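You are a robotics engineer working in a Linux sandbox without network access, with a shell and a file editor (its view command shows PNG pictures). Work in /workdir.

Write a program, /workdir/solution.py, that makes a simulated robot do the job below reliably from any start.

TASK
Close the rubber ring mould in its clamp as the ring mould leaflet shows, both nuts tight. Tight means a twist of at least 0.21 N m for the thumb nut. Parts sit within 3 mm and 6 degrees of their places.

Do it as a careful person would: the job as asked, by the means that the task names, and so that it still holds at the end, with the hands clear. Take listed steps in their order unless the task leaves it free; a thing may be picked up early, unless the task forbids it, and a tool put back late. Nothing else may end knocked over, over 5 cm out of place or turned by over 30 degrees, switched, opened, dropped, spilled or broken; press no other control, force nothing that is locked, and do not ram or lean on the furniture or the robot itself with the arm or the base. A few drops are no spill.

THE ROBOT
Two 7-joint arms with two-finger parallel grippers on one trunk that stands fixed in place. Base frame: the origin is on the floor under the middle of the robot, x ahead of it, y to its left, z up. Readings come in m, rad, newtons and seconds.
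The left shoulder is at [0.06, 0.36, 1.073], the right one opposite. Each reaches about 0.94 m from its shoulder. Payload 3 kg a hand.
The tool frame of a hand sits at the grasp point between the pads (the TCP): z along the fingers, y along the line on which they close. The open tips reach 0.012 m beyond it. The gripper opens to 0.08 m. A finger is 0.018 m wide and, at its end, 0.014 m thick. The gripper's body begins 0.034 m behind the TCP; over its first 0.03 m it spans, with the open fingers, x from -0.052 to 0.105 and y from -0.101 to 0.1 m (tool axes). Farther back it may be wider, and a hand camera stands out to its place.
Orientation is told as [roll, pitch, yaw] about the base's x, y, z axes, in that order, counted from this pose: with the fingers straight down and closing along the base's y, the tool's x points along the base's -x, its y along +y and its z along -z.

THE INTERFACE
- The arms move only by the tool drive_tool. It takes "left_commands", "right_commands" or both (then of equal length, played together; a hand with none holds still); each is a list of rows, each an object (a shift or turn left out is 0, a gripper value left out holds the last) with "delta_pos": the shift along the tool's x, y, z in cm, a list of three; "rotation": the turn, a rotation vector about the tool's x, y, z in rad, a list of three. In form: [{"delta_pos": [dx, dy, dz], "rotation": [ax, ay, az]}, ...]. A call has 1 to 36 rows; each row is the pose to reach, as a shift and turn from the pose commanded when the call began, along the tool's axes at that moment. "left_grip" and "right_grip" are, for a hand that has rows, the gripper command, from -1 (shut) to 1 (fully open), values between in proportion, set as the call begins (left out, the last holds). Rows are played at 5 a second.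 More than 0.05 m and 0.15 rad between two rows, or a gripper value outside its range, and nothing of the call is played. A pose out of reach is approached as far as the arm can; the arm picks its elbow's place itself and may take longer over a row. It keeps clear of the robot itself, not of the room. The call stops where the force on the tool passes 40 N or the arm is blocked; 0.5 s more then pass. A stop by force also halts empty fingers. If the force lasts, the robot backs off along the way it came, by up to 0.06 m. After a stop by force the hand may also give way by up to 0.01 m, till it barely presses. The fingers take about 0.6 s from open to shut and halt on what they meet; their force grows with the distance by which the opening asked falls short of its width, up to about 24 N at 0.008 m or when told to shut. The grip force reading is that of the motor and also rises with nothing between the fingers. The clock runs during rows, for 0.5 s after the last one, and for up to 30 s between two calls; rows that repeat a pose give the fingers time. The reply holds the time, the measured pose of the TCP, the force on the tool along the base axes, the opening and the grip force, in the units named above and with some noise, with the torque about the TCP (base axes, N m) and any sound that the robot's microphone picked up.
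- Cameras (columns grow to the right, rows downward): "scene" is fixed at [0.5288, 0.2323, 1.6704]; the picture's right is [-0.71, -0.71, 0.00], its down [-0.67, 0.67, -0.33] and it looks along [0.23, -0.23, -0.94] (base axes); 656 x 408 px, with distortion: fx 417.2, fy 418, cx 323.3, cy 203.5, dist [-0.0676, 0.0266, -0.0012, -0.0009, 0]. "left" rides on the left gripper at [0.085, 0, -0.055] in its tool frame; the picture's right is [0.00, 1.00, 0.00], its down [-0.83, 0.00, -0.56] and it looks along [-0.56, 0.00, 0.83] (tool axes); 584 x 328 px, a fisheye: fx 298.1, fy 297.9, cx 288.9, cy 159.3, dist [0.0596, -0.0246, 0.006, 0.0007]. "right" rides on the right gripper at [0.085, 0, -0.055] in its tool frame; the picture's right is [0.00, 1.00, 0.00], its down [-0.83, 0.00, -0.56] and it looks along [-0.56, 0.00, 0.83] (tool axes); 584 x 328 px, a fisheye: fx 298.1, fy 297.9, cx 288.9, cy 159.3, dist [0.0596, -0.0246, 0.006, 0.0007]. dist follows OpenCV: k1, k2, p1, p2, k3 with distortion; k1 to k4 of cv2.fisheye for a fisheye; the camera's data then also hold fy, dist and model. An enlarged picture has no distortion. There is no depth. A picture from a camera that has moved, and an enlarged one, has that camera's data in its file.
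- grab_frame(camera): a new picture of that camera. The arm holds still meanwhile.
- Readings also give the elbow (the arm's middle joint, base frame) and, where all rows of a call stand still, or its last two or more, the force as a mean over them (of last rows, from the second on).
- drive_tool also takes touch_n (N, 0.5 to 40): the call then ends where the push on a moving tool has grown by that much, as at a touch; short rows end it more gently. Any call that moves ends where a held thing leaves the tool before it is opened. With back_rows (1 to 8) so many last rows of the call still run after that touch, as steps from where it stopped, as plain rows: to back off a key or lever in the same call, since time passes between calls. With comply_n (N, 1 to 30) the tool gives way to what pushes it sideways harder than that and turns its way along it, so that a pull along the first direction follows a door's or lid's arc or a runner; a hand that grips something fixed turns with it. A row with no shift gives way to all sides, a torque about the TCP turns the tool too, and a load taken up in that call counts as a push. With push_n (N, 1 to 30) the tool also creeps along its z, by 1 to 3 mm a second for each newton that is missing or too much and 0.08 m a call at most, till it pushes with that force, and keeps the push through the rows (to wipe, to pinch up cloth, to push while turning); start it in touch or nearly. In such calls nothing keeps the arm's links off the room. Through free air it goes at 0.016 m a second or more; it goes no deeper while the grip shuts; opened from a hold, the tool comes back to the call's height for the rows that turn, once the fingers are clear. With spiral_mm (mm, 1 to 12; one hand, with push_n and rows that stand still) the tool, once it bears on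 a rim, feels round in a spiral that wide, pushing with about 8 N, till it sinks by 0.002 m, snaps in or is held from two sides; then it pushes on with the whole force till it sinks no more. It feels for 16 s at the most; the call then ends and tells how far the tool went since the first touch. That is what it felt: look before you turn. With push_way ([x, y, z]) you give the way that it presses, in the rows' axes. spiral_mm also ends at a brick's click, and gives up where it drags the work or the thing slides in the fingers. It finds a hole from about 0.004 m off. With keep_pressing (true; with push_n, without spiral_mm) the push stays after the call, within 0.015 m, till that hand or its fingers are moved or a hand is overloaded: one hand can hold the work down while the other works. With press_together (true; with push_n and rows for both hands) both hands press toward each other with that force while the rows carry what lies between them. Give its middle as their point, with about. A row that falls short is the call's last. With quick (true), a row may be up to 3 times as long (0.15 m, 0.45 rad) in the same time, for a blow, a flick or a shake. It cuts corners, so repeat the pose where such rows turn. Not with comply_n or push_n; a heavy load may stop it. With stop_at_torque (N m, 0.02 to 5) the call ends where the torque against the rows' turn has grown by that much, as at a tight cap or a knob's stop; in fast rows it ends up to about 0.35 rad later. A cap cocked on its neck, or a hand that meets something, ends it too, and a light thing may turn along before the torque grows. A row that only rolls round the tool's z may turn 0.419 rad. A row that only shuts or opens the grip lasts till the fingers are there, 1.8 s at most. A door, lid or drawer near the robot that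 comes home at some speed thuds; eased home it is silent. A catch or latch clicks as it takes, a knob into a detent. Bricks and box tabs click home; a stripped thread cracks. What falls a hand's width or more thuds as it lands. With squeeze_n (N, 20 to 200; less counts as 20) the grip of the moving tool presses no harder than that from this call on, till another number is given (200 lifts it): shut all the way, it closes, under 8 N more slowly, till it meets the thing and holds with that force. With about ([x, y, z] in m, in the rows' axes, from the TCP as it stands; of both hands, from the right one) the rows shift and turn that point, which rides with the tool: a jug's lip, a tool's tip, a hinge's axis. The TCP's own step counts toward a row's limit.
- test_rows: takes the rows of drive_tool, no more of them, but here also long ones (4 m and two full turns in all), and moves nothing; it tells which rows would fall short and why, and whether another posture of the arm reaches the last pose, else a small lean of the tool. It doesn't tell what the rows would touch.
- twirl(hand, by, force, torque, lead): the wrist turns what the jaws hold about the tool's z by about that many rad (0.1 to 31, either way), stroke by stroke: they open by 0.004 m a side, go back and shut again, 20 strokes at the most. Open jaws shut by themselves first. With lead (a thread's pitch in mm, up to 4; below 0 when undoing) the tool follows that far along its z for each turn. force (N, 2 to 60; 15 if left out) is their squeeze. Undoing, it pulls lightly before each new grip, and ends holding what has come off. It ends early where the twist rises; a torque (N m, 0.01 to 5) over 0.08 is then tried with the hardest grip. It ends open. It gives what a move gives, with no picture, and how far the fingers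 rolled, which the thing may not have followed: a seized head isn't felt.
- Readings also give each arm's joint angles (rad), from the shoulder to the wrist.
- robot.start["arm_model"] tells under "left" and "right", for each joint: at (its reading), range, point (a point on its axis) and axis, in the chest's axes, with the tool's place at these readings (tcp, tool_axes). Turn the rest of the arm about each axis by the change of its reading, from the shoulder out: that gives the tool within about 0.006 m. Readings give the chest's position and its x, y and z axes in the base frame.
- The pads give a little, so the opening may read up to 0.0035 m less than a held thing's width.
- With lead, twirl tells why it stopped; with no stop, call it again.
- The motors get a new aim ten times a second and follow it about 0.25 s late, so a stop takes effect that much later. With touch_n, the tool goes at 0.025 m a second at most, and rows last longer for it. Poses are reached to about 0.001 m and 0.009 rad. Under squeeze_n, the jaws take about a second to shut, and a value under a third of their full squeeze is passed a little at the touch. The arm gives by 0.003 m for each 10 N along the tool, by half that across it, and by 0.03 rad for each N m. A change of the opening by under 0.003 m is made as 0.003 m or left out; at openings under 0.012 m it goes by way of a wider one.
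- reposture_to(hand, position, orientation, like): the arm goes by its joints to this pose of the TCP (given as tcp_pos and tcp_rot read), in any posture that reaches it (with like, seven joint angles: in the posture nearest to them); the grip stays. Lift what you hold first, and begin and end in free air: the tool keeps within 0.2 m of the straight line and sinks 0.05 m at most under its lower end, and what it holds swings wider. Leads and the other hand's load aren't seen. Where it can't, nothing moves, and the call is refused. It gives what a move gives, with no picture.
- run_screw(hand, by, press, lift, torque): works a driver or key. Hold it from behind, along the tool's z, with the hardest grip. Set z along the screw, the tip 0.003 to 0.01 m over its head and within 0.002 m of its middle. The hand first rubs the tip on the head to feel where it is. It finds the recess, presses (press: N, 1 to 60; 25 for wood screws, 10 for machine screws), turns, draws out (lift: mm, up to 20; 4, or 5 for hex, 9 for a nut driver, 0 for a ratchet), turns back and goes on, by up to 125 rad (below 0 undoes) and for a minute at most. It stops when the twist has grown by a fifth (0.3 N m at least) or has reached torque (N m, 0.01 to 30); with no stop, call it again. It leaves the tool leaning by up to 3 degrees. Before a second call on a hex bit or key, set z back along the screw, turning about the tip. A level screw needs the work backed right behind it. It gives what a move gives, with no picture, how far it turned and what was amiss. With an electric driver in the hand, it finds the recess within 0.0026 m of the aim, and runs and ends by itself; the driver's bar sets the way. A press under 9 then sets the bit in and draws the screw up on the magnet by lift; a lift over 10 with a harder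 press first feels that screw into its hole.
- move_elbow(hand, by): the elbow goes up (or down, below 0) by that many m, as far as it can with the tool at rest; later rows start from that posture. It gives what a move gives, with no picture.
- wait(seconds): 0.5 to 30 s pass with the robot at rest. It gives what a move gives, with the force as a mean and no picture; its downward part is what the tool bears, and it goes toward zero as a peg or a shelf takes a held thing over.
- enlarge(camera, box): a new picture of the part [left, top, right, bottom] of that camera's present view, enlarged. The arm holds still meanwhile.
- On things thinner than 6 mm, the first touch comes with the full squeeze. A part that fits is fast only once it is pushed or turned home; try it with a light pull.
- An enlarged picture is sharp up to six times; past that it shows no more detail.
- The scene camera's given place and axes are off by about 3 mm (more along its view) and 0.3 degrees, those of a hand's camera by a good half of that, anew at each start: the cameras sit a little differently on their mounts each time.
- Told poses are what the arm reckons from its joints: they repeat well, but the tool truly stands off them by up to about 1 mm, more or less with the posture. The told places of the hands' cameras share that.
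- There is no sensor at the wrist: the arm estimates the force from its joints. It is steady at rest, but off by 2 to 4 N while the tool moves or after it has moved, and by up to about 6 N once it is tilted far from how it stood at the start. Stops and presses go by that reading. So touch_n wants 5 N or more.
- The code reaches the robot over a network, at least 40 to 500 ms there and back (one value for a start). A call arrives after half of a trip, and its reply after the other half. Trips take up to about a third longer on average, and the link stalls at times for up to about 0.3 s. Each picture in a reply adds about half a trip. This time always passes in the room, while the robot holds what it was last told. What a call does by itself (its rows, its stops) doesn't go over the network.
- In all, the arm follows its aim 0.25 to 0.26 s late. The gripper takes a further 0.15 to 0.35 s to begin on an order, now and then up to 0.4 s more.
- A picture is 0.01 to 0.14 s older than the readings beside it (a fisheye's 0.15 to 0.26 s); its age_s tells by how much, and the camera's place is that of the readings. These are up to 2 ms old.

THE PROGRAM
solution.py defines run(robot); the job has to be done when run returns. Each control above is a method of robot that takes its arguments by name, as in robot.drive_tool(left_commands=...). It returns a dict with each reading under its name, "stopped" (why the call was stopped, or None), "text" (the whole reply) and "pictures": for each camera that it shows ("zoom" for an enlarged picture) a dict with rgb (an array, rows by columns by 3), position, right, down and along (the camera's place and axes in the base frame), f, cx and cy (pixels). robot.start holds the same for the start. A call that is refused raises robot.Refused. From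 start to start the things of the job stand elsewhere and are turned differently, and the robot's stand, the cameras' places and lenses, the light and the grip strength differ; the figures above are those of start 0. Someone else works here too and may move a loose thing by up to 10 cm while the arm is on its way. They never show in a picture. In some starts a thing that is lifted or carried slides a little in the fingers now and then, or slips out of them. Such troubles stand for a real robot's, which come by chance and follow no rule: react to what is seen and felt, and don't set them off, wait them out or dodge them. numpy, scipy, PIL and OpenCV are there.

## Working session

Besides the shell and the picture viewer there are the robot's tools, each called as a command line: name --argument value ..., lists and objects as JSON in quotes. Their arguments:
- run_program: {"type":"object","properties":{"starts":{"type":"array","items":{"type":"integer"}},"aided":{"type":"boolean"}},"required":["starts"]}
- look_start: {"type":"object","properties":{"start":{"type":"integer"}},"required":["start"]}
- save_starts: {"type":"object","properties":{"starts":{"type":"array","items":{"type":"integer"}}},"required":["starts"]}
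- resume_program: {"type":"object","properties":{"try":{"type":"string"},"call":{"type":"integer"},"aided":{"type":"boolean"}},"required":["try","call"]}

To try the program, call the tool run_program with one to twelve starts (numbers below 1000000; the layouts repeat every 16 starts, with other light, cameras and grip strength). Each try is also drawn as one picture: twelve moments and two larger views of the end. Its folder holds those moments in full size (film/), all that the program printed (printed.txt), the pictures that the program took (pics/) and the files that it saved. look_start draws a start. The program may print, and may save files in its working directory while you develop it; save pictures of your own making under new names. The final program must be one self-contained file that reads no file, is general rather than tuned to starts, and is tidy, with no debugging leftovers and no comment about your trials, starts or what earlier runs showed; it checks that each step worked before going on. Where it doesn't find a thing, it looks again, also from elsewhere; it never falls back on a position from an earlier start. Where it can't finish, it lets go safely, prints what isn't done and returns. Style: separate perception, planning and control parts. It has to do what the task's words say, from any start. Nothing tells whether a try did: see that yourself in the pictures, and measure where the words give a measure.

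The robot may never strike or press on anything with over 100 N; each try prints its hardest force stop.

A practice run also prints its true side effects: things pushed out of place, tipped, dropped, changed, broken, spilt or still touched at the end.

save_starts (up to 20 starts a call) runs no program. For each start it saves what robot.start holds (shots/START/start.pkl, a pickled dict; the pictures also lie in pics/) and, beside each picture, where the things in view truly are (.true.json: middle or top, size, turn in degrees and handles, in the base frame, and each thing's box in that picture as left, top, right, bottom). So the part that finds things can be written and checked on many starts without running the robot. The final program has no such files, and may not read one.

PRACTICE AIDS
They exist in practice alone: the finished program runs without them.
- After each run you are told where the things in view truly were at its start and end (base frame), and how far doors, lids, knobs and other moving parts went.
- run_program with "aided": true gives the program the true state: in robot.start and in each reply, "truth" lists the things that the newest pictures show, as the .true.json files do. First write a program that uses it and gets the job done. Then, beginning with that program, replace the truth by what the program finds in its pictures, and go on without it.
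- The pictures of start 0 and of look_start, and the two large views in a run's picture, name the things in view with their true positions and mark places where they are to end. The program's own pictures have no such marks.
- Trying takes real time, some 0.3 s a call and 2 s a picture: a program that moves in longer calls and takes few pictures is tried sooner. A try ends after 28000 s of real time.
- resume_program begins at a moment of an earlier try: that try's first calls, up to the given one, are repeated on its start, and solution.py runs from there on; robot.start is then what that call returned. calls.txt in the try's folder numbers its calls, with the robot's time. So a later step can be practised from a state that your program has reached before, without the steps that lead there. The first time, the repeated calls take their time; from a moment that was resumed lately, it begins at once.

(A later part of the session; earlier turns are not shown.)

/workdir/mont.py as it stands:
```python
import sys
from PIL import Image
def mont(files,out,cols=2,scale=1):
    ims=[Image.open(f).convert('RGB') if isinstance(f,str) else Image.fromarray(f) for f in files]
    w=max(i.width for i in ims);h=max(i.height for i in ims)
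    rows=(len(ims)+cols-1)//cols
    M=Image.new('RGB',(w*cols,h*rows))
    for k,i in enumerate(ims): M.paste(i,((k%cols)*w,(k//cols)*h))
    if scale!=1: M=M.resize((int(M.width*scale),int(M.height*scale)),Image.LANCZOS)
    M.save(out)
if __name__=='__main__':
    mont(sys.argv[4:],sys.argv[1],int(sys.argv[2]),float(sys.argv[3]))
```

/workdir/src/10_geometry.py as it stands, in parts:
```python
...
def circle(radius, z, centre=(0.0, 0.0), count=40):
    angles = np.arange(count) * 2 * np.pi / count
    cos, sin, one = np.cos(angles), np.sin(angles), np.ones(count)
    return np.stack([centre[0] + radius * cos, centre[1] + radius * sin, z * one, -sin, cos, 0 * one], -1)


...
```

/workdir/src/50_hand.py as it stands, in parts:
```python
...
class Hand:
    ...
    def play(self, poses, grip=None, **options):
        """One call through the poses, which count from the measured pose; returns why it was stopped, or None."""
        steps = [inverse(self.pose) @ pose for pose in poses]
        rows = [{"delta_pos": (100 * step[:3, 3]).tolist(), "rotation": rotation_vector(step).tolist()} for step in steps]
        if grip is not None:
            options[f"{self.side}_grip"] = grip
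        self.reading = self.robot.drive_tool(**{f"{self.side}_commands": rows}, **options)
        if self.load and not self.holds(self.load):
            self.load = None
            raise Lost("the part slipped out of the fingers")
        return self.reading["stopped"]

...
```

```bash
cd /workdir && cut -c1-420 runs/010_start2/log.txt | sed 's/drive_tool/D/' | tail -n +12 | grep -v '^ *File\|^    [a-z~]' | head -120
```

```text
 19    48   D l n=15 {'left_grip': 1.0} p=[523.6 230.1 846.6] F=[-0.7  2.4 -0.5] Mz=-0.07 w=80.0 j3=-0.12 j7=1.51 | left joints allow a turn about the tool's z of: [5.934, -1.222]
 20    48 calibrate -> 0.7405023857939034
 21    53   D l n=13 {'left_grip': 1.0} p=[ 379.9  500.2 1073.3] F=[1.4 0.4 0.4] Mz=-0.09 w=80.0 j3=-0.52 j7=-0.09 | left joints allow a turn about the tool's z of: [4.189, -3.491]
 22    57   D r n=14 {'right_grip': 1.0} p=[551.4 -93.7 844.2] F=[-0.8 -0.8 -0.1] Mz=0.02 w=80.0 j3=0.26 j7=1.70 | right joints allow a turn about the tool's z of: [1.222, -5.934]
 24    61   D r n=15 {'right_grip': 1.0} p=[ 542.9 -124.1  845.3] F=[0.3 0.1 0.1] Mz=-0.02 w=80.0 j3=0.52 j7=0.24 | right joints allow a turn about the tool's z of: [2.793, -4.363]
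 26    64   D r n=10 {'right_grip': 1.0} p=[567.6 -97.3 894.2] F=[ 0.3 -2.6 -0.1] Mz=-0.19 w=80.0 j3=0.58 j7=-0.34 | right joints allow a turn about the tool's z of: [2.618, -3.491]
 28    67   D r n=10 {'right_grip': 1.0} p=[ 571.5 -133.4  846.2] F=[ 0.9 -0.4  0.5] Mz=0.08 w=80.0 j3=0.75 j7=-1.19 | right joints allow a turn about the tool's z of: [4.363, -2.793]
 30    71   D r n=15 {'right_grip': 1.0} p=[ 582.6 -105.1  844.5] F=[ 0.3 -0.2  0.5] Mz=0.33 w=80.0 j3=0.97 j7=-2.55 | right joints allow a turn about the tool's z of: [5.76, -1.222]
 31    71 calibrate -> 0.7396345482055832
 31    71 read_label 
 32    79   D r n=30 {'right_grip': 1.0} p=[ 384.8 -486.9 1064.8] F=[-0.4 -0.6  0. ] Mz=0.05 w=80.0 j3=2.29 j7=0.11 | right joints allow a turn about the tool's z of: [2.094, -4.189]
 33    80   D r n=2 {'right_grip': 1.0} p=[ 380.6 -500.5 1073.1] F=[-0.5 -0.4  0.3] Mz=0.04 w=80.0 j3=2.28 j7=0.21 | right joints allow a turn about the tool's z of: [2.094, -4.189]
 34    86   D l n=26 {'left_grip': 1.0} p=[650.9  55.4 858.6] F=[-3.1  3.   0.3] Mz=-0.02 w=80.0 j3=-0.31 j7=-2.61 | left joints allow a turn about the tool's z of: [1.745, -5.061]
 35    86     fit clamp v1 sup=0.83 d=[-1.1 -0.4  0.4] r=[-0.   0.  -0.7] err=[-0.  -0.4 -0.1] -1.4
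 35    86 label_share -> 1.0
 35    86 carry_out yellow mould half left cost=0.2 host=clamp tilt=0.00
 36    94   D l n=30 {'left_grip': 0.44999999999999996} p=[529.2 247.3 804.2] F=[-0.7 -0.7 -1.2] Mz=-0.12 w=58.0 j3=-0.92 j7=0.10 | left joints allow a turn about the tool's z of: [5.236, -2.094]
 37    95   D l n=1 {'left_grip': 0.44999999999999996} p=[529.3 250.3 804.8] F=[-0.2  0.3 -1.1] Mz=-0.08 w=58.0 j3=-0.93 j7=0.15 | left joints allow a turn about the tool's z of: [5.236, -2.094]
 38    95     fit yellow mould half v1 sup=0.91 d=[-0.9  0.1  0.9] r=[ 0.  -0.1  0. ] err=[-0.9 -1.   1. ] -0.3
 38    95     fit yellow mould half v1 sup=0.62 d=[-0.9  0.1  0.8] r=[ 0.2 -0.2 -0. ] err=[-0.9 -1.   0.9] 179.7
 39    97   D l n=5 {} p=[526.2 249.4 772.9] F=[-1.5  0.2  1.3] Mz=-0.14 w=58.0 j3=-0.82 j7=0.07 | left joints allow a turn about the tool's z of: [5.236, -2.094]
 40    98   D l n=1 {} p=[527.8 250.1 774.5] F=[-2.3 -0.8  0.6] Mz=-0.08 w=58.0 j3=-0.82 j7=0.07 | left joints allow a turn about the tool's z of: [5.236, -2.094]
 41    99   D l n=1 {} p=[526.8 250.4 774.3] F=[-1.8 -0.4  0.1] Mz=0.00 w=58.0 j3=-0.83 j7=0.08 | left joints allow a turn about the tool's z of: [5.236, -2.094]
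 42   100   D l n=3 {'touch_n': 7.0} p=[526.9 250.4 760. ] F=[0.  0.4 2.7] Mz=-0.17 w=58.0 j3=-0.80 j7=0.05 | left joints allow a turn about the tool's z of: [5.236, -2.094]
 43   102   D l n=1 {'left_grip': -1.0} p=[526.7 249.8 760.2] F=[-0.3 -0.4  1.9] Mz=-0.12 w=47.9 j3=-0.80 j7=0.06 | left joints allow a turn about the tool's z of: [5.236, -2.094]
 44   103   D l n=2 {} p=[526.7 250.2 774.8] F=[ 0.1  0.8 -2.1] Mz=-0.17 w=47.9 j3=-0.84 j7=0.08 | left joints allow a turn about the tool's z of: [5.236, -2.094]
 44   103 line_up 
 45   108   D l n=18 {} p=[472.3   7.4 882. ] F=[-1.2  3.1 -2.2] Mz=-0.18 w=47.9 j3=-0.73 j7=-0.90 | left joints allow a turn about the tool's z of: [2.967, -3.316]
 46   108     fit clamp v1 sup=0.91 d=[ 0.1 -0.6  0.7] r=[-0.  -0.1  0.7] err=[-0.  -1.   0.6] -0.7
 47   110   D l n=7 {} p=[579.7  33.5 790.3] F=[-2.2 -0.5 -0.4] Mz=-0.18 w=47.9 j3=-0.55 j7=-1.15 | left joints allow a turn about the tool's z of: [3.491, -3.491]
 48   110     fit yellow mould half v1 sup=0.67 d=[ 0.4 -2.6 -2.3] r=[-0.5 -0.2  0.3] err=[-0.9 -3.  -1. ] -0.5
 49   112   D l n=1 {} p=[578.7  36.6 783.1] F=[-0.8  0.4 -0.1] Mz=-0.22 w=47.9 j3=-0.56 j7=-1.13 | left joints allow a turn about the tool's z of: [3.491, -3.491]
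 50   112   D l n=1 {} p=[578.5  36.3 784.2] F=[-0.2  1.7 -0.6] Mz=0.02 w=47.9 j3=-0.55 j7=-1.15 | left joints allow a turn about the tool's z of: [3.491, -3.491]
 51   113   D l n=1 {} p=[578.8  36.1 783.7] F=[-1.3  1.7 -1.1] Mz=0.06 w=47.9 j3=-0.55 j7=-1.13 | left joints allow a turn about the tool's z of: [3.491, -3.491]
 51   113 push_home 
 52   115   D l n=3 {'touch_n': 7.0} p=[578.3  36.3 776.5] F=[0.  2.7 1.4] Mz=-0.11 w=47.9 j3=-0.54 j7=-1.14 | left joints allow a turn about the tool's z of: [3.491, -3.491] stopped in row 3 (left hand): the force on the tool changed by as much as was asked; the commanded pose now lies on the row's line, as far along as the tool got
 53   132   D l n=5 {'push_n': 14.0, 'spiral_mm': 4} p=[577.2  40.2 774.9] F=[-11.1   2.5   9. ] Mz=-0.01 w=47.9 j3=-0.51 j7=-1.11 | left joints allow a turn about the tool's z of: [3.491, -3.491] the left tool went since the first touch: [-0.0012, 0.004, -0.0012]
 53   132 let_go 
 54   134   D l n=1 {'left_grip': 0.44999999999999996} p=[577.2  40.3 774.9] F=[-0.8  0.6 -0.9] Mz=-0.16 w=57.8 j3=-0.51 j7=-1.11 | left joints allow a turn about the tool's z of: [3.491, -3.491]
 55   136   D l n=6 {} p=[579.3  41.2 816.5] F=[-1.8  0.  -3.3] Mz=-0.07 w=57.8 j3=-0.55 j7=-1.08 | left joints allow a turn about the tool's z of: [3.491, -3.491]
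 56   136     fit clamp v1 sup=0.64 d=[-1.7  1.  -0.4] r=[-0.1 -0.1 -0.5] err=[-0.8  0.1  0.2] -0.2
 56   136     fit clamp v1 sup=0.89 d=[ 0.  -0.  -0.1] r=[-0. -0. -0.] err=[-0.8  0.1  0.2] -0.2
 56   136     fit yellow mould half v1 sup=0.46 d=[-0.9  2.   0.1] r=[0.  0.  1.1] err=[-0.6 -3.  -2.7] 0.9
 56   136 carry_out stout core right cost=0.0 host=yellow mould half tilt=0.00
 57   141   D l n=16 {'left_grip': 1.0} p=[ 380.2  500.3 1073.5] F=[-0.3 -0.3 -3.2] Mz=0.07 w=79.8 j3=-0.77 j7=0.11 | left joints allow a turn about the tool's z of: [4.189, -3.491]
 58   145   D r n=16 {'right_grip': -0.3125} p=[ 677.9 -107.1  807.4] F=[0.  0.  0.7] Mz=0.15 w=27.4 j3=0.94 j7=-0.39 | right joints allow a turn about the tool's z of: [3.491, -3.316]
 59   145     fit stout core v1 sup=0.87 d=[ 1.   0.1 -0.8] r=[-0.2 -0.1 -0. ] err=[ 1.3 -0.5 -0.3] 0.0
 59   145     fit slim core v1 sup=0.05 d=[ -3.7 -16.4  20. ] r=[ 1.  -0.3  0. ] err=[ -19.4 -223.2   20.5] 0.0
 59   145     fit slim core v1 sup=0.06 d=[ -3.7 -16.3  19.9] r=[ 1.  -0.4  0. ] err=[ -19.4 -223.2   20.5] 0.0
 59   145     fit sprue bush v1 sup=0.07 d=[-1.5 -8.7 10.2] r=[-0.9  0.2  0. ] err=[ -12.1 -173.1   10.2] 0.0
 59   145     fit sprue bush v1 sup=0.38 d=[-0.5 -5.2  4.6] r=[ 0.1 -0.2 -0. ] err=[ -13.7 -179.     4.7] 0.0
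 60   147   D r n=2 {} p=[ 679.9 -107.9  778.5] F=[-0.4 -0.5  0.8] Mz=0.11 w=27.4 j3=0.89 j7=-0.38 | right joints allow a turn about the tool's z of: [3.491, -3.316]
 61   148   D r n=1 {} p=[ 678.7 -107.4  779.7] F=[-0.7 -0.7  0.8] Mz=0.02 w=27.4 j3=0.89 j7=-0.38 | right joints allow a turn about the tool's z of: [3.491, -3.316]
 62   149   D r n=4 {'touch_n': 7.0} p=[ 678.7 -106.9  761.1] F=[-0.3 -0.3  1.3] Mz=0.26 w=27.4 j3=0.89 j7=-0.37 | right joints allow a turn about the tool's z of: [3.491, -3.316]
 63   150   D r n=1 {'right_grip': -1.0} p=[ 678.8 -107.   760.9] F=[0.4 0.1 0.6] Mz=0.12 w=18.8 j3=0.89 j7=-0.37 | right joints allow a turn about the tool's z of: [3.491, -3.316]
 64   152   D r n=2 {} p=[ 678.9 -107.6  775.8] F=[-0.7 -0.4 -1.5] Mz=0.04 w=18.8 j3=0.90 j7=-0.37 | right joints allow a turn about the tool's z of: [3.491, -3.316]
 64   152 line_up 
 65   154   D r n=9 {} p=[629.9  38.3 832.9] F=[-0.1 -1.  -0.5] Mz=-0.01 w=18.8 j3=0.96 j7=-0.22 | right joints allow a turn about the tool's z of: [3.142, -3.491]
 66   154     fit clamp v1 sup=0.67 d=[ 1.8  0.5 -1.1] r=[0.2 0.1 0.5] err=[ 1.1  0.5 -0.9] 0.3
 66   154     fit clamp v1 sup=0.90 d=[-0.   0.  -0.1] r=[0.1 0.  0. ] err=[ 1.1  0.5 -1. ] 0.3
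 66   154     fit yellow mould half v1 sup=0.33 d=[ 0.1 -0.4  0.1] r=[ 0.   0.  -0.2] err=[ 1.4 -3.  -3.7] 1.3
 67   156   D r n=5 {} p=[574.5  52.4 802.1] F=[ 1.  -1.1 -0.1] Mz=0.09 w=18.8 j3=0.96 j7=-0.11 | right joints allow a turn about the tool's z of: [3.142, -3.491]
 68   156     fit stout core v1 sup=0.92 d=[0.1 0.3 0.7] r=[0.  0.7 0. ] err=[ 0.6 -0.6 -0.6] 0.0
 69   158   D r n=1 {} p=[572.9  53.6 793.4] F=[ 0.1 -0.6  0.3] Mz=0.30 w=18.8 j3=0.94 j7=-0.09 | right joints allow a turn about the tool's z of: [3.142, -3.491]
 70   159   D r n=1 {} p=[573.5  52.  793.7] F=[ 0.1 -0.8 -0.2] Mz=0.08 w=18.8 j3=0.94 j7=-0.08 | right joints allow a turn about the tool's z of: [3.142, -3.491]
 71   160   D r n=1 {} p=[573.7  53.1 793.3] F=[-0.1 -1.3 -0.4] Mz=0.18 w=18.8 j3=0.94 j7=-0.09 | right joints allow a turn about the tool's z of: [3.142, -3.491]
 71   160 push_home 
 72   161   D r n=4 {'touch_n': 7.0} p=[573.9  53.1 791.5] F=[-0.1 -1.2  0.4] Mz=0.12 w=18.8 j3=0.93 j7=-0.09 | right joints allow a turn about the tool's z of: [3.142, -3.491] stopped in row 2 (right hand): the force on the tool changed by as much as was asked; the commanded pose now lies on the row's line, as far along as the tool got
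 73   170   D r n=5 {'push_n': 14.0, 'spiral_mm': 4} p=[572.9  54.3 785.5] F=[-0.5 -1.2  2.4] Mz=0.02 w=18.6 j3=0.92 j7=-0.12 | right joints allow a turn about the tool's z of: [3.316, -3.491] the right tool went since the first touch: [-0.0009, 0.0012, -0.0058] stopped in row 5 (right hand): it sank and bears again, or is held from two sides; the commanded pose is now the measured one
 74   171   D r n=5 {'push_n': 25.0} p=[573.2  54.5 784.8] F=[-6.6 -9.  24.5] Mz=0.17 w=18.6 j3=0.92 j7=-0.12 | right joints allow a turn about the tool's z of: [3.316, -3.491]
 74   171 Traceback (most recent call last):
         ~~~~~~~^^
           ~^^^^^^^^^^^^^
           ~^^^^^^^^^^^^^
<run_path>.Trouble: the stout core does not go home
```

```bash
cd /workdir && cat > fv.py <<'E'
import sys,pickle,cv2,numpy as np,glob
from mont import mont
def pic(e,raw=False):
    im=cv2.imdecode(e['jpg'],1).copy()
    if not raw:
        for p in e['px']: cv2.circle(im,(int(p[0]*8),int(p[1]*8)),8,(255,0,0),-1,cv2.LINE_AA,3)
    cv2.putText(im,f"{e['n']} {e['name']} {e['s']:.2f}",(5,18),0,.6,(255,255,255),2);return im
if __name__=='__main__':
    L=[]
    for a in sys.argv[1:]:
        run,ns=a.split(':');F=pickle.load(open(glob.glob(f'runs/{run}*/fits.pkl')[0] if '_' not in run else f'runs/{run}/fits.pkl','rb'))
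        for n in ns.split(','):
            raw=n.endswith('r');n=n.rstrip('r');n,k=(n.split('.')+['0'])[:2]
            L.append(pic([e for e in F if e['n']==int(n)][int(k)],raw))
    mont(L,'v/a.png',min(3,len(L)),1 if len(L)<7 else .8)
E
python fv.py 010_start2:38,48,46,56.2,59,68; grep -v drive_tool runs/010_start7/log.txt | head; python - <<'E'
import json
print(json.load(open('/workdir/shots/2/pics/000_left.true.json'))['things'][0])
E
```

```text
 10    16 survey -> []
 21    46 Traceback (most recent call last):
  File "solution.py", line 1676, in run
    try: job.run()
         ~~~~~~~^^
  File "solution.py", line 1596, in run
    self.calibrate_cameras()
    ~~~~~~~~~~~~~~~~~~~~~~^^
  File "solution.py", line 1469, in calibrate_cameras
    heights = [self.calibrate(hand) for hand in list(self.hands.values())[::-1]]
{'name': 'mould clamp', 'centre': [0.579, 0.035, 0.776], 'size': [0.15, 0.09, 0.072], 'yaw': 106.0, 'tilt': 0, 'foot_top_z': [0.74, 0.812], 'box': [101, 71, 221, 159]}
```

View /workdir/v/a.png

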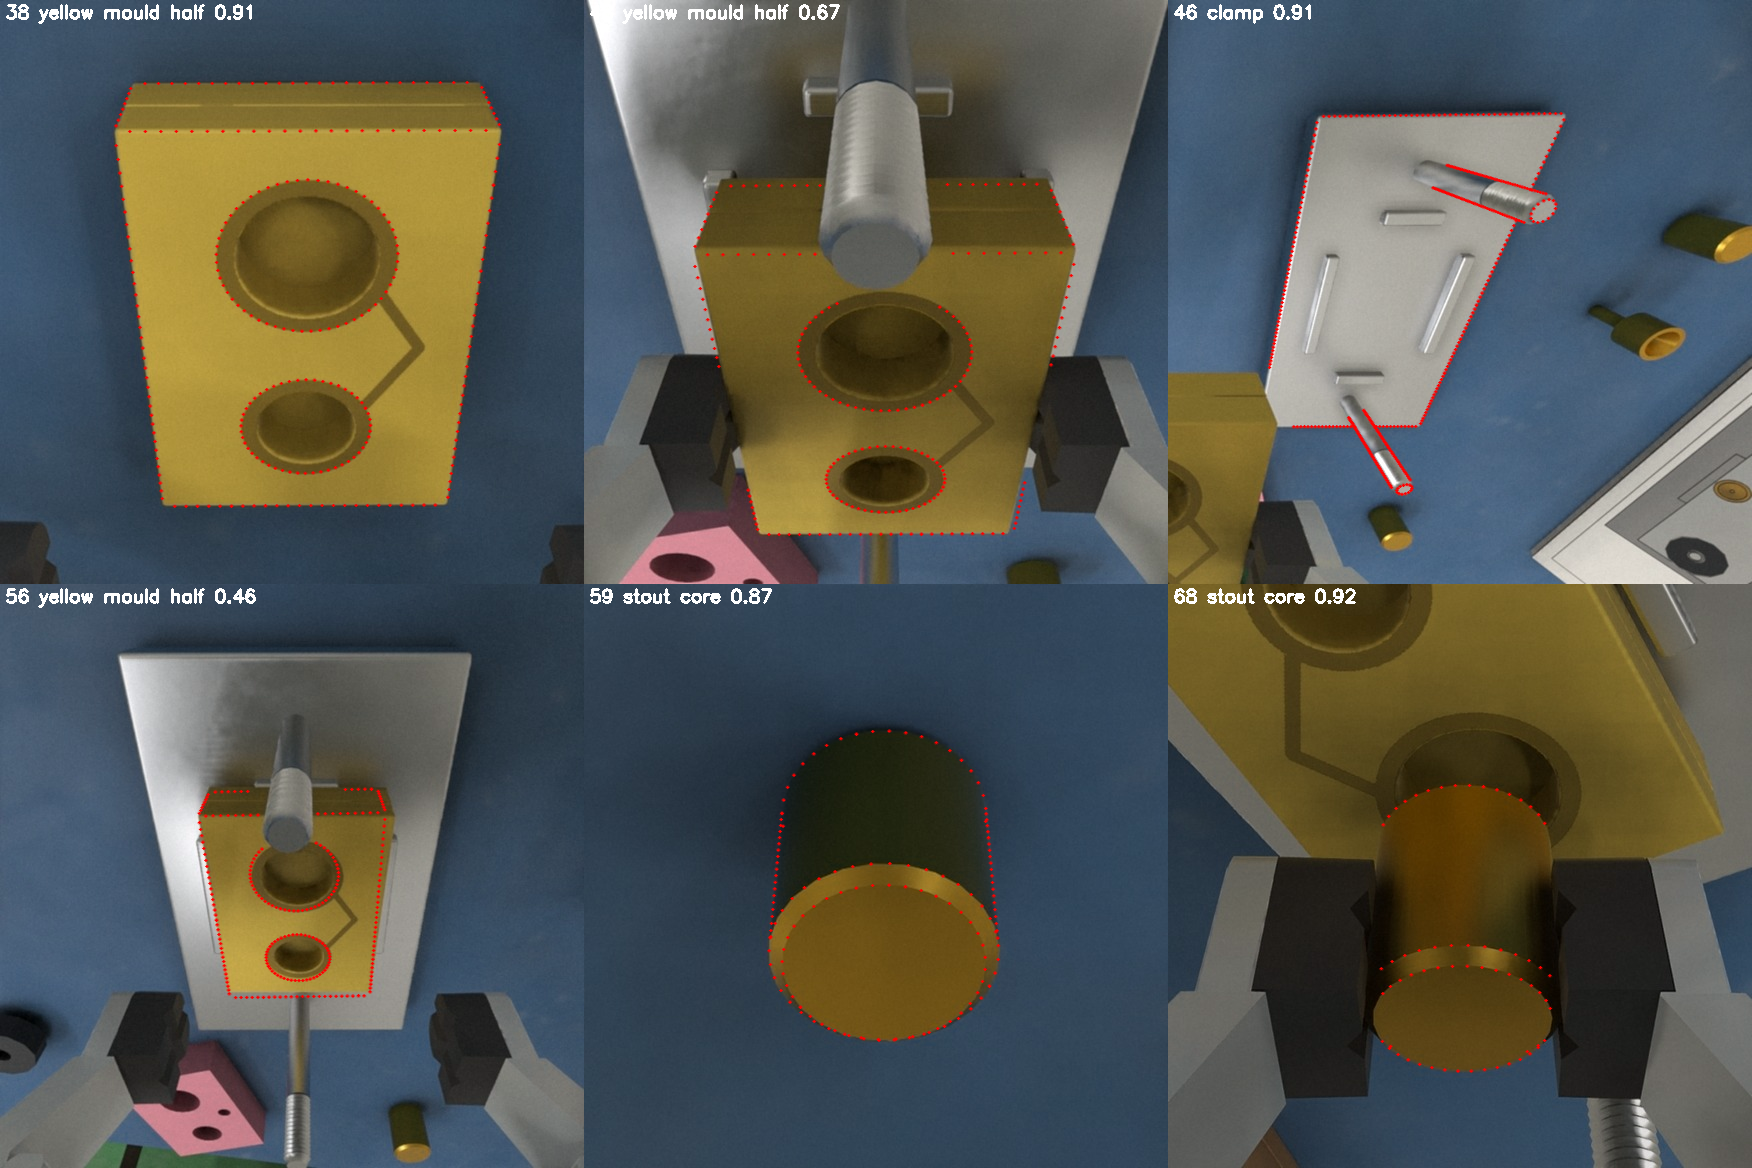

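```bash
cd /workdir && ls && wc -l src/*.py && cat src/00_head.py src/10_geometry.py src/20_shapes.py
```

```text
__pycache__
build.sh
dev_collect.py
dev_hook.py
dev_survey.py
dims.py
dims2.py
dl.py
explib.py
fv.py
grid.py
mont.py
pics
runs
shots
solution.py
src
start0
v
   23 src/00_head.py
  164 src/10_geometry.py
  128 src/20_shapes.py
  238 src/30_fit.py
  105 src/35_find.py
  194 src/38_scene.py
   67 src/45_arm.py
  279 src/47_plan.py
   51 src/48_views.py
  142 src/50_hand.py
  218 src/60_job.py
 1609 total
"""Close the rubber ring mould in its clamp, in the order of the leaflet.

The file has five parts: geometry, the shapes of the things, perception, planning and control.
Lengths are in metres, poses are 4 x 4 matrices, and a part's origin is the middle of its underside.
"""
import copy
import itertools
from contextlib import contextmanager
from dataclasses import dataclass, field, replace
from functools import cached_property, lru_cache

import cv2
import numpy as np
from scipy import ndimage
from scipy.spatial.transform import Rotation

MM = 0.001


class Trouble(Exception):
    """A step did not work out."""


# ======================================================================================
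# Geometry
# ======================================================================================

UP = np.array([0.0, 0.0, 1.0])
FINGERS_DOWN = np.diag([-1.0, 1.0, -1.0])


def rotation(vector):
    return Rotation.from_rotvec(vector).as_matrix()


def rotation_vector(matrix):
    return Rotation.from_matrix(matrix[:3, :3]).as_rotvec()


def make_pose(position=(0, 0, 0), axes=np.eye(3)):
    pose = np.eye(4)
    pose[:3, :3] = axes
    pose[:3, 3] = position
    return pose


def flat_pose(x=0.0, y=0.0, z=0.0, yaw=0.0):
    return make_pose((x, y, z), rotation(UP * yaw))


def tool_axes(yaw, tilt=0.0):
    """Fingers down, turned by yaw, then tipped away from the camera's side by tilt."""
    return rotation(UP * yaw) @ rotation([0, -tilt, 0]) @ FINGERS_DOWN


def inverse(pose):
    return make_pose(-pose[:3, :3].T @ pose[:3, 3], pose[:3, :3].T)


def transform(pose, points):
    return np.asarray(points) @ pose[:3, :3].T + pose[:3, 3]


def shifted(pose, shift):
    return make_pose(pose[:3, 3] + shift, pose[:3, :3])


def raised(pose, height):
    return shifted(pose, UP * height)


def nudged(pose, step):
    """The pose shifted by step[:3] and turned about its own origin by step[3:]."""
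    return make_pose(pose[:3, 3] + step[:3], rotation(step[3:]) @ pose[:3, :3])


def yaw_of(pose):
    return float(np.arctan2(pose[1, 0], pose[0, 0]))


def lean_of(pose):
    return float(np.arccos(np.clip(pose[2, 2], -1, 1)))


def wrapped(angle, period=2 * np.pi):
    return (angle + period / 2) % period - period / 2


def unit(vectors):
    return vectors / np.maximum(np.linalg.norm(vectors, axis=-1, keepdims=True), 1e-12)


def swing_between(start, end):
    """The rotation vector of the shortest turn that takes one direction to another."""
    axis = np.cross(start, end)
    return unit(axis) * np.arctan2(np.linalg.norm(axis), start @ end)


def slab_span(start, step, low, high):
    """The stretch of start + t * step that lies between low and high."""
    step = np.where(np.abs(step) < 1e-12, 1e-12, step)
    first, second = (low - start) / step, (high - start) / step
    return np.minimum(first, second), np.maximum(first, second)


@dataclass
class Box:
    low: tuple
    high: tuple

    def distance(self, points):
        beyond = np.maximum(self.low - points, points - self.high)
        return np.linalg.norm(np.maximum(beyond, 0), axis=-1) + np.minimum(beyond.max(-1), 0)

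    def hides(self, eye, points, margin):
        enter, leave = slab_span(eye, points - eye, np.subtract(self.low, margin), np.add(self.high, margin))
        return np.maximum(enter.max(-1), 0) < np.minimum(leave.min(-1), 1)

    def grown(self, margin):
        return Box(np.subtract(self.low, margin), np.add(self.high, margin))

    def skin(self, spacing):
        ticks = [np.linspace(a, b, int(np.ceil((b - a) / spacing)) + 1) for a, b in zip(self.low, self.high)]
        points = np.stack(np.meshgrid(*ticks), -1).reshape(-1, 3)
        return points[self.distance(points) > -1e-6]


@dataclass
class Cylinder:
    radius: float
    bottom: float
    top: float
    centre: tuple = (0.0, 0.0)

    def distance(self, points):
        beyond = np.stack([np.linalg.norm(points[..., :2] - self.centre, axis=-1) - self.radius,
                           np.maximum(self.bottom - points[..., 2], points[..., 2] - self.top)], -1)
        return np.linalg.norm(np.maximum(beyond, 0), axis=-1) + np.minimum(beyond.max(-1), 0)

    def hides(self, eye, points, margin):
        start, step = eye[:2] - self.centre, points - eye
        square = np.maximum((step[:, :2] ** 2).sum(-1), 1e-12)
        nearest = -(step[:, :2] @ start) / square
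        inside = nearest ** 2 - (start @ start - (self.radius + margin) ** 2) / square
        half = np.sqrt(np.maximum(inside, 0))
        enter, leave = slab_span(eye[2], step[:, 2], self.bottom - margin, self.top + margin)
        enter, leave = np.maximum(enter, nearest - half), np.minimum(leave, nearest + half)
        return (inside > 0) & (np.maximum(enter, 0) < np.minimum(leave, 1))

    def grown(self, margin):
        return Cylinder(self.radius + margin, self.bottom - margin, self.top + margin, self.centre)

    def skin(self, spacing):
        levels = np.linspace(self.bottom, self.top, int(np.ceil((self.top - self.bottom) / spacing)) + 1)
        return np.concatenate([circle(self.radius, z, self.centre, 12)[:, :3] for z in levels])

    def flanks(self, eye):
        """The two lines along which the side passes out of sight."""
        towards = eye[:2] - self.centre
        spread = np.arccos(min(self.radius / max(np.linalg.norm(towards), 1e-9), 1.0))
        angles = np.arctan2(towards[1], towards[0]) + np.array([-spread, spread])
        feet = self.centre + self.radius * np.stack([np.cos(angles), np.sin(angles)], -1)
        return np.concatenate([line((*foot, self.bottom), (*foot, self.top), 1 * MM) for foot in feet])


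def line(start, end, spacing=2 * MM):
    """Samples of a straight edge: each row holds a point and the edge's direction there."""
    start, end = np.array(start), np.array(end)
    count = max(2, int(np.linalg.norm(end - start) / spacing))
    points = start + (np.arange(count)[:, None] + 1) / (count + 1) * (end - start)
    return np.hstack([points, np.tile(unit(end - start), (count, 1))])


def circle(radius, z, centre=(0.0, 0.0), count=40):
    angles = np.arange(count) * 2 * np.pi / count
    cos, sin, one = np.cos(angles), np.sin(angles), np.ones(count)
    return np.stack([centre[0] + radius * cos, centre[1] + radius * sin, z * one, -sin, cos, 0 * one], -1)


def polygon(corners, z):
    return np.concatenate([line((*a, z), (*b, z)) for a, b in zip(corners, np.roll(corners, -1, 0))])


def rectangle(length, width):
    return np.array([(1, 1), (-1, 1), (-1, -1), (1, -1)]) * (length / 2, width / 2)


# ======================================================================================
# The shapes of the parts and of the hand
# ======================================================================================

@dataclass(eq=False)
class Shape:
    """A part: its solids, the edges that a picture shows of it, and points on its top face.

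    It looks the same after a turn by period, is gripped across width, and has the given outline
    from the height of its waist up to its top. Riders are other shapes, with their poses, that move with it.
    """

    name: str
    colour: str
    height: float
    solids: list
    edges: np.ndarray
    face: np.ndarray
    round_sides: list = field(default_factory=list)
    period: float = 2 * np.pi
    width: float = 0.0
    outline: np.ndarray = None
    waist: float = 0.0
    riders: tuple = ()

    @property
    def is_round(self):
        return self.period == 0

    @property
    def radius(self):
        return float(np.linalg.norm(self.edges[:, :2], axis=1).max())


def block(length, width, bottom, top, x=0.0, y=0.0):
    return Box((x - length / 2, y - width / 2, bottom), (x + length / 2, y + width / 2, top))


BASE_TOP, RIB_TOP, STUD_TOP = 12 * MM, 17 * MM, 72 * MM
HALF_HEIGHT, BORE_DEPTH, PLATE_HEIGHT, STEM_LENGTH = 16 * MM, 8 * MM, 8 * MM, 20 * MM
STUDS = [(56 * MM, 0.0), (-56 * MM, 0.0)]
STOUT_BORE, SLIM_BORE, SPRUE = (16 * MM, 0.0), (-17 * MM, 0.0), (0.0, -17 * MM)
PLATE_TOP = BASE_TOP + 2 * HALF_HEIGHT + PLATE_HEIGHT


def face_points(xs, ys, z):
    return np.array([(x * MM, y * MM, z) for x in xs for y in ys])


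def clamp_shape():
    ribs = [block(48 * MM, 5 * MM, BASE_TOP, RIB_TOP, y=side * 28.5 * MM) for side in (1, -1)]
    ribs += [block(5 * MM, 24 * MM, BASE_TOP, RIB_TOP, x=side * 39.5 * MM) for side in (1, -1)]
    studs = [Cylinder(3.95 * MM, BASE_TOP, STUD_TOP - 1 * MM, centre) for centre in STUDS]
    edges = [polygon(rectangle(149.4 * MM, 89.4 * MM), BASE_TOP - 0.6 * MM)]
    edges += [circle(3 * MM, STUD_TOP, centre, 14) for centre in STUDS]
    return Shape("clamp", "steel", BASE_TOP, [block(149.6 * MM, 89.6 * MM, 0, BASE_TOP - 0.5 * MM)] + ribs + studs,
                 np.concatenate(edges), face_points((-68, -45, -20, 20, 45, 68), (-39, 39), BASE_TOP),
                 [Cylinder(3.95 * MM, 22 * MM, STUD_TOP - 2 * MM, centre) for centre in STUDS], np.pi, 62 * MM,
                 rectangle(150 * MM, 90 * MM), BASE_TOP)


def half_shape(name, colour, bevel, circles):
    corners = rectangle(72 * MM, 50 * MM)
    edges = [polygon(rectangle(72 * MM - bevel, 50 * MM - bevel), HALF_HEIGHT - bevel / 3), polygon(corners, bevel)]
    edges += [line((*corner, 0), (*corner, HALF_HEIGHT)) for corner in corners * (1 - bevel / 0.08)]
    edges += [circle(radius * MM, HALF_HEIGHT, centre, int(4 * radius + 8)) for radius, centre in circles]
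    return Shape(name, colour, HALF_HEIGHT, [block(72 * MM, 50 * MM, 0, HALF_HEIGHT)], np.concatenate(edges),
                 face_points((-31, -16, 16, 31), (-20, 20), HALF_HEIGHT), width=50 * MM, outline=corners, waist=3 * MM)


def plate_shape():
    edges = [polygon(rectangle(140 * MM, 52 * MM), PLATE_HEIGHT)]
    edges += [circle(4.6 * MM, PLATE_HEIGHT, centre, 28) for centre in STUDS]
    edges += [circle(3.8 * MM, PLATE_HEIGHT, (0.0, side * SPRUE[1]), 24) for side in (1, -1)]
    return Shape("pressure plate", "steel", PLATE_HEIGHT, [block(140 * MM, 52 * MM, 0, PLATE_HEIGHT)],
                 np.concatenate(edges), face_points((-64, -40, -18, 18, 40, 64), (-19, 19), PLATE_HEIGHT),
                 period=np.pi, width=52 * MM, outline=rectangle(140 * MM, 52 * MM), waist=PLATE_HEIGHT)


def core_shape(name, radius):
    height, chamfer = 23 * MM, 1.35 * MM
    body = Cylinder(radius, chamfer, height - chamfer)
    edges = [circle(radius, body.top), circle(radius - 1.18 * MM, height), circle(radius, body.bottom)]
    return Shape(name, "gold", height, [body, Cylinder(radius - 1.18 * MM, 0, height)], np.concatenate(edges),
                 circle(radius / 2, height, count=6)[:, :3], [body], 0, 2 * radius, circle(radius, 0)[:, :2], 10 * MM)


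def bush_shape():
    height = 34 * MM
    head, stem = Cylinder(8 * MM, STEM_LENGTH, height), Cylinder(2.8 * MM, 0, STEM_LENGTH)
    edges = [circle(8 * MM, height), circle(6.14 * MM, height), circle(8 * MM, STEM_LENGTH), circle(2.8 * MM, 0, count=16)]
    return Shape("sprue bush", "gold", height, [head, stem], np.concatenate(edges),
                 circle(7 * MM, height, count=8)[:, :3], [head, stem], 0, 16 * MM, circle(8 * MM, 0)[:, :2], 24 * MM)


def nut_shape():
    height, collar = 15 * MM, 5 * MM
    corners = circle(15 * MM, 0, count=12)[:, :2]
    edges = [polygon(corners, height), polygon(corners, collar), circle(4.22 * MM, height, count=28)]
    return Shape("thumb nut", "black", height, [Cylinder(14.6 * MM, collar, height), Cylinder(10 * MM, 0, collar)],
                 np.concatenate(edges), circle(10 * MM, height, count=8)[:, :3], period=np.pi / 6, width=29 * MM,
                 outline=corners, waist=collar + 2 * MM)


CLAMP, PLATE, BUSH, NUT = clamp_shape(), plate_shape(), bush_shape(), nut_shape()
YELLOW = half_shape("yellow mould half", "gold", 0.3 * MM, [(12.8, STOUT_BORE), (10.54, SLIM_BORE)])
PINK = half_shape("pink mould half", "pink", 0.0, [(10.04, STOUT_BORE), (7.76, SLIM_BORE), (3.18, SPRUE)])
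STOUT, SLIM = core_shape("stout core", 9.75 * MM), core_shape("slim core", 7.45 * MM)

FINGER_TIP = 12 * MM
FULL_OPENING = 80 * MM
HAND_BODY = [Box((-22 * MM, -101 * MM, -112 * MM), (22 * MM, 101 * MM, -34 * MM)),
             Box((-53 * MM, -18 * MM, -82 * MM), (-22 * MM, 18 * MM, -44 * MM)),
             Cylinder(46 * MM, -220 * MM, -100 * MM)]
HAND_CAMERA = Box((74 * MM, -14 * MM, -84 * MM), (109 * MM, 14 * MM, -48 * MM))


def hand_solids(opening):
    """The fingers and the hand's body in the tool's frame."""
    half = opening / 2
    fingers = []
    for side in (1, -1):
        fingers.append(block(19 * MM, 15 * MM, -9 * MM, FINGER_TIP, y=side * (half + 7 * MM)))
        fingers.append(block(21 * MM, 17 * MM, -21 * MM, -9 * MM, y=side * (half + 13.5 * MM)))
        fingers.append(block(21 * MM, 17 * MM, -34 * MM, -21 * MM, y=side * (half + 18 * MM)))
    return fingers + HAND_BODY
```

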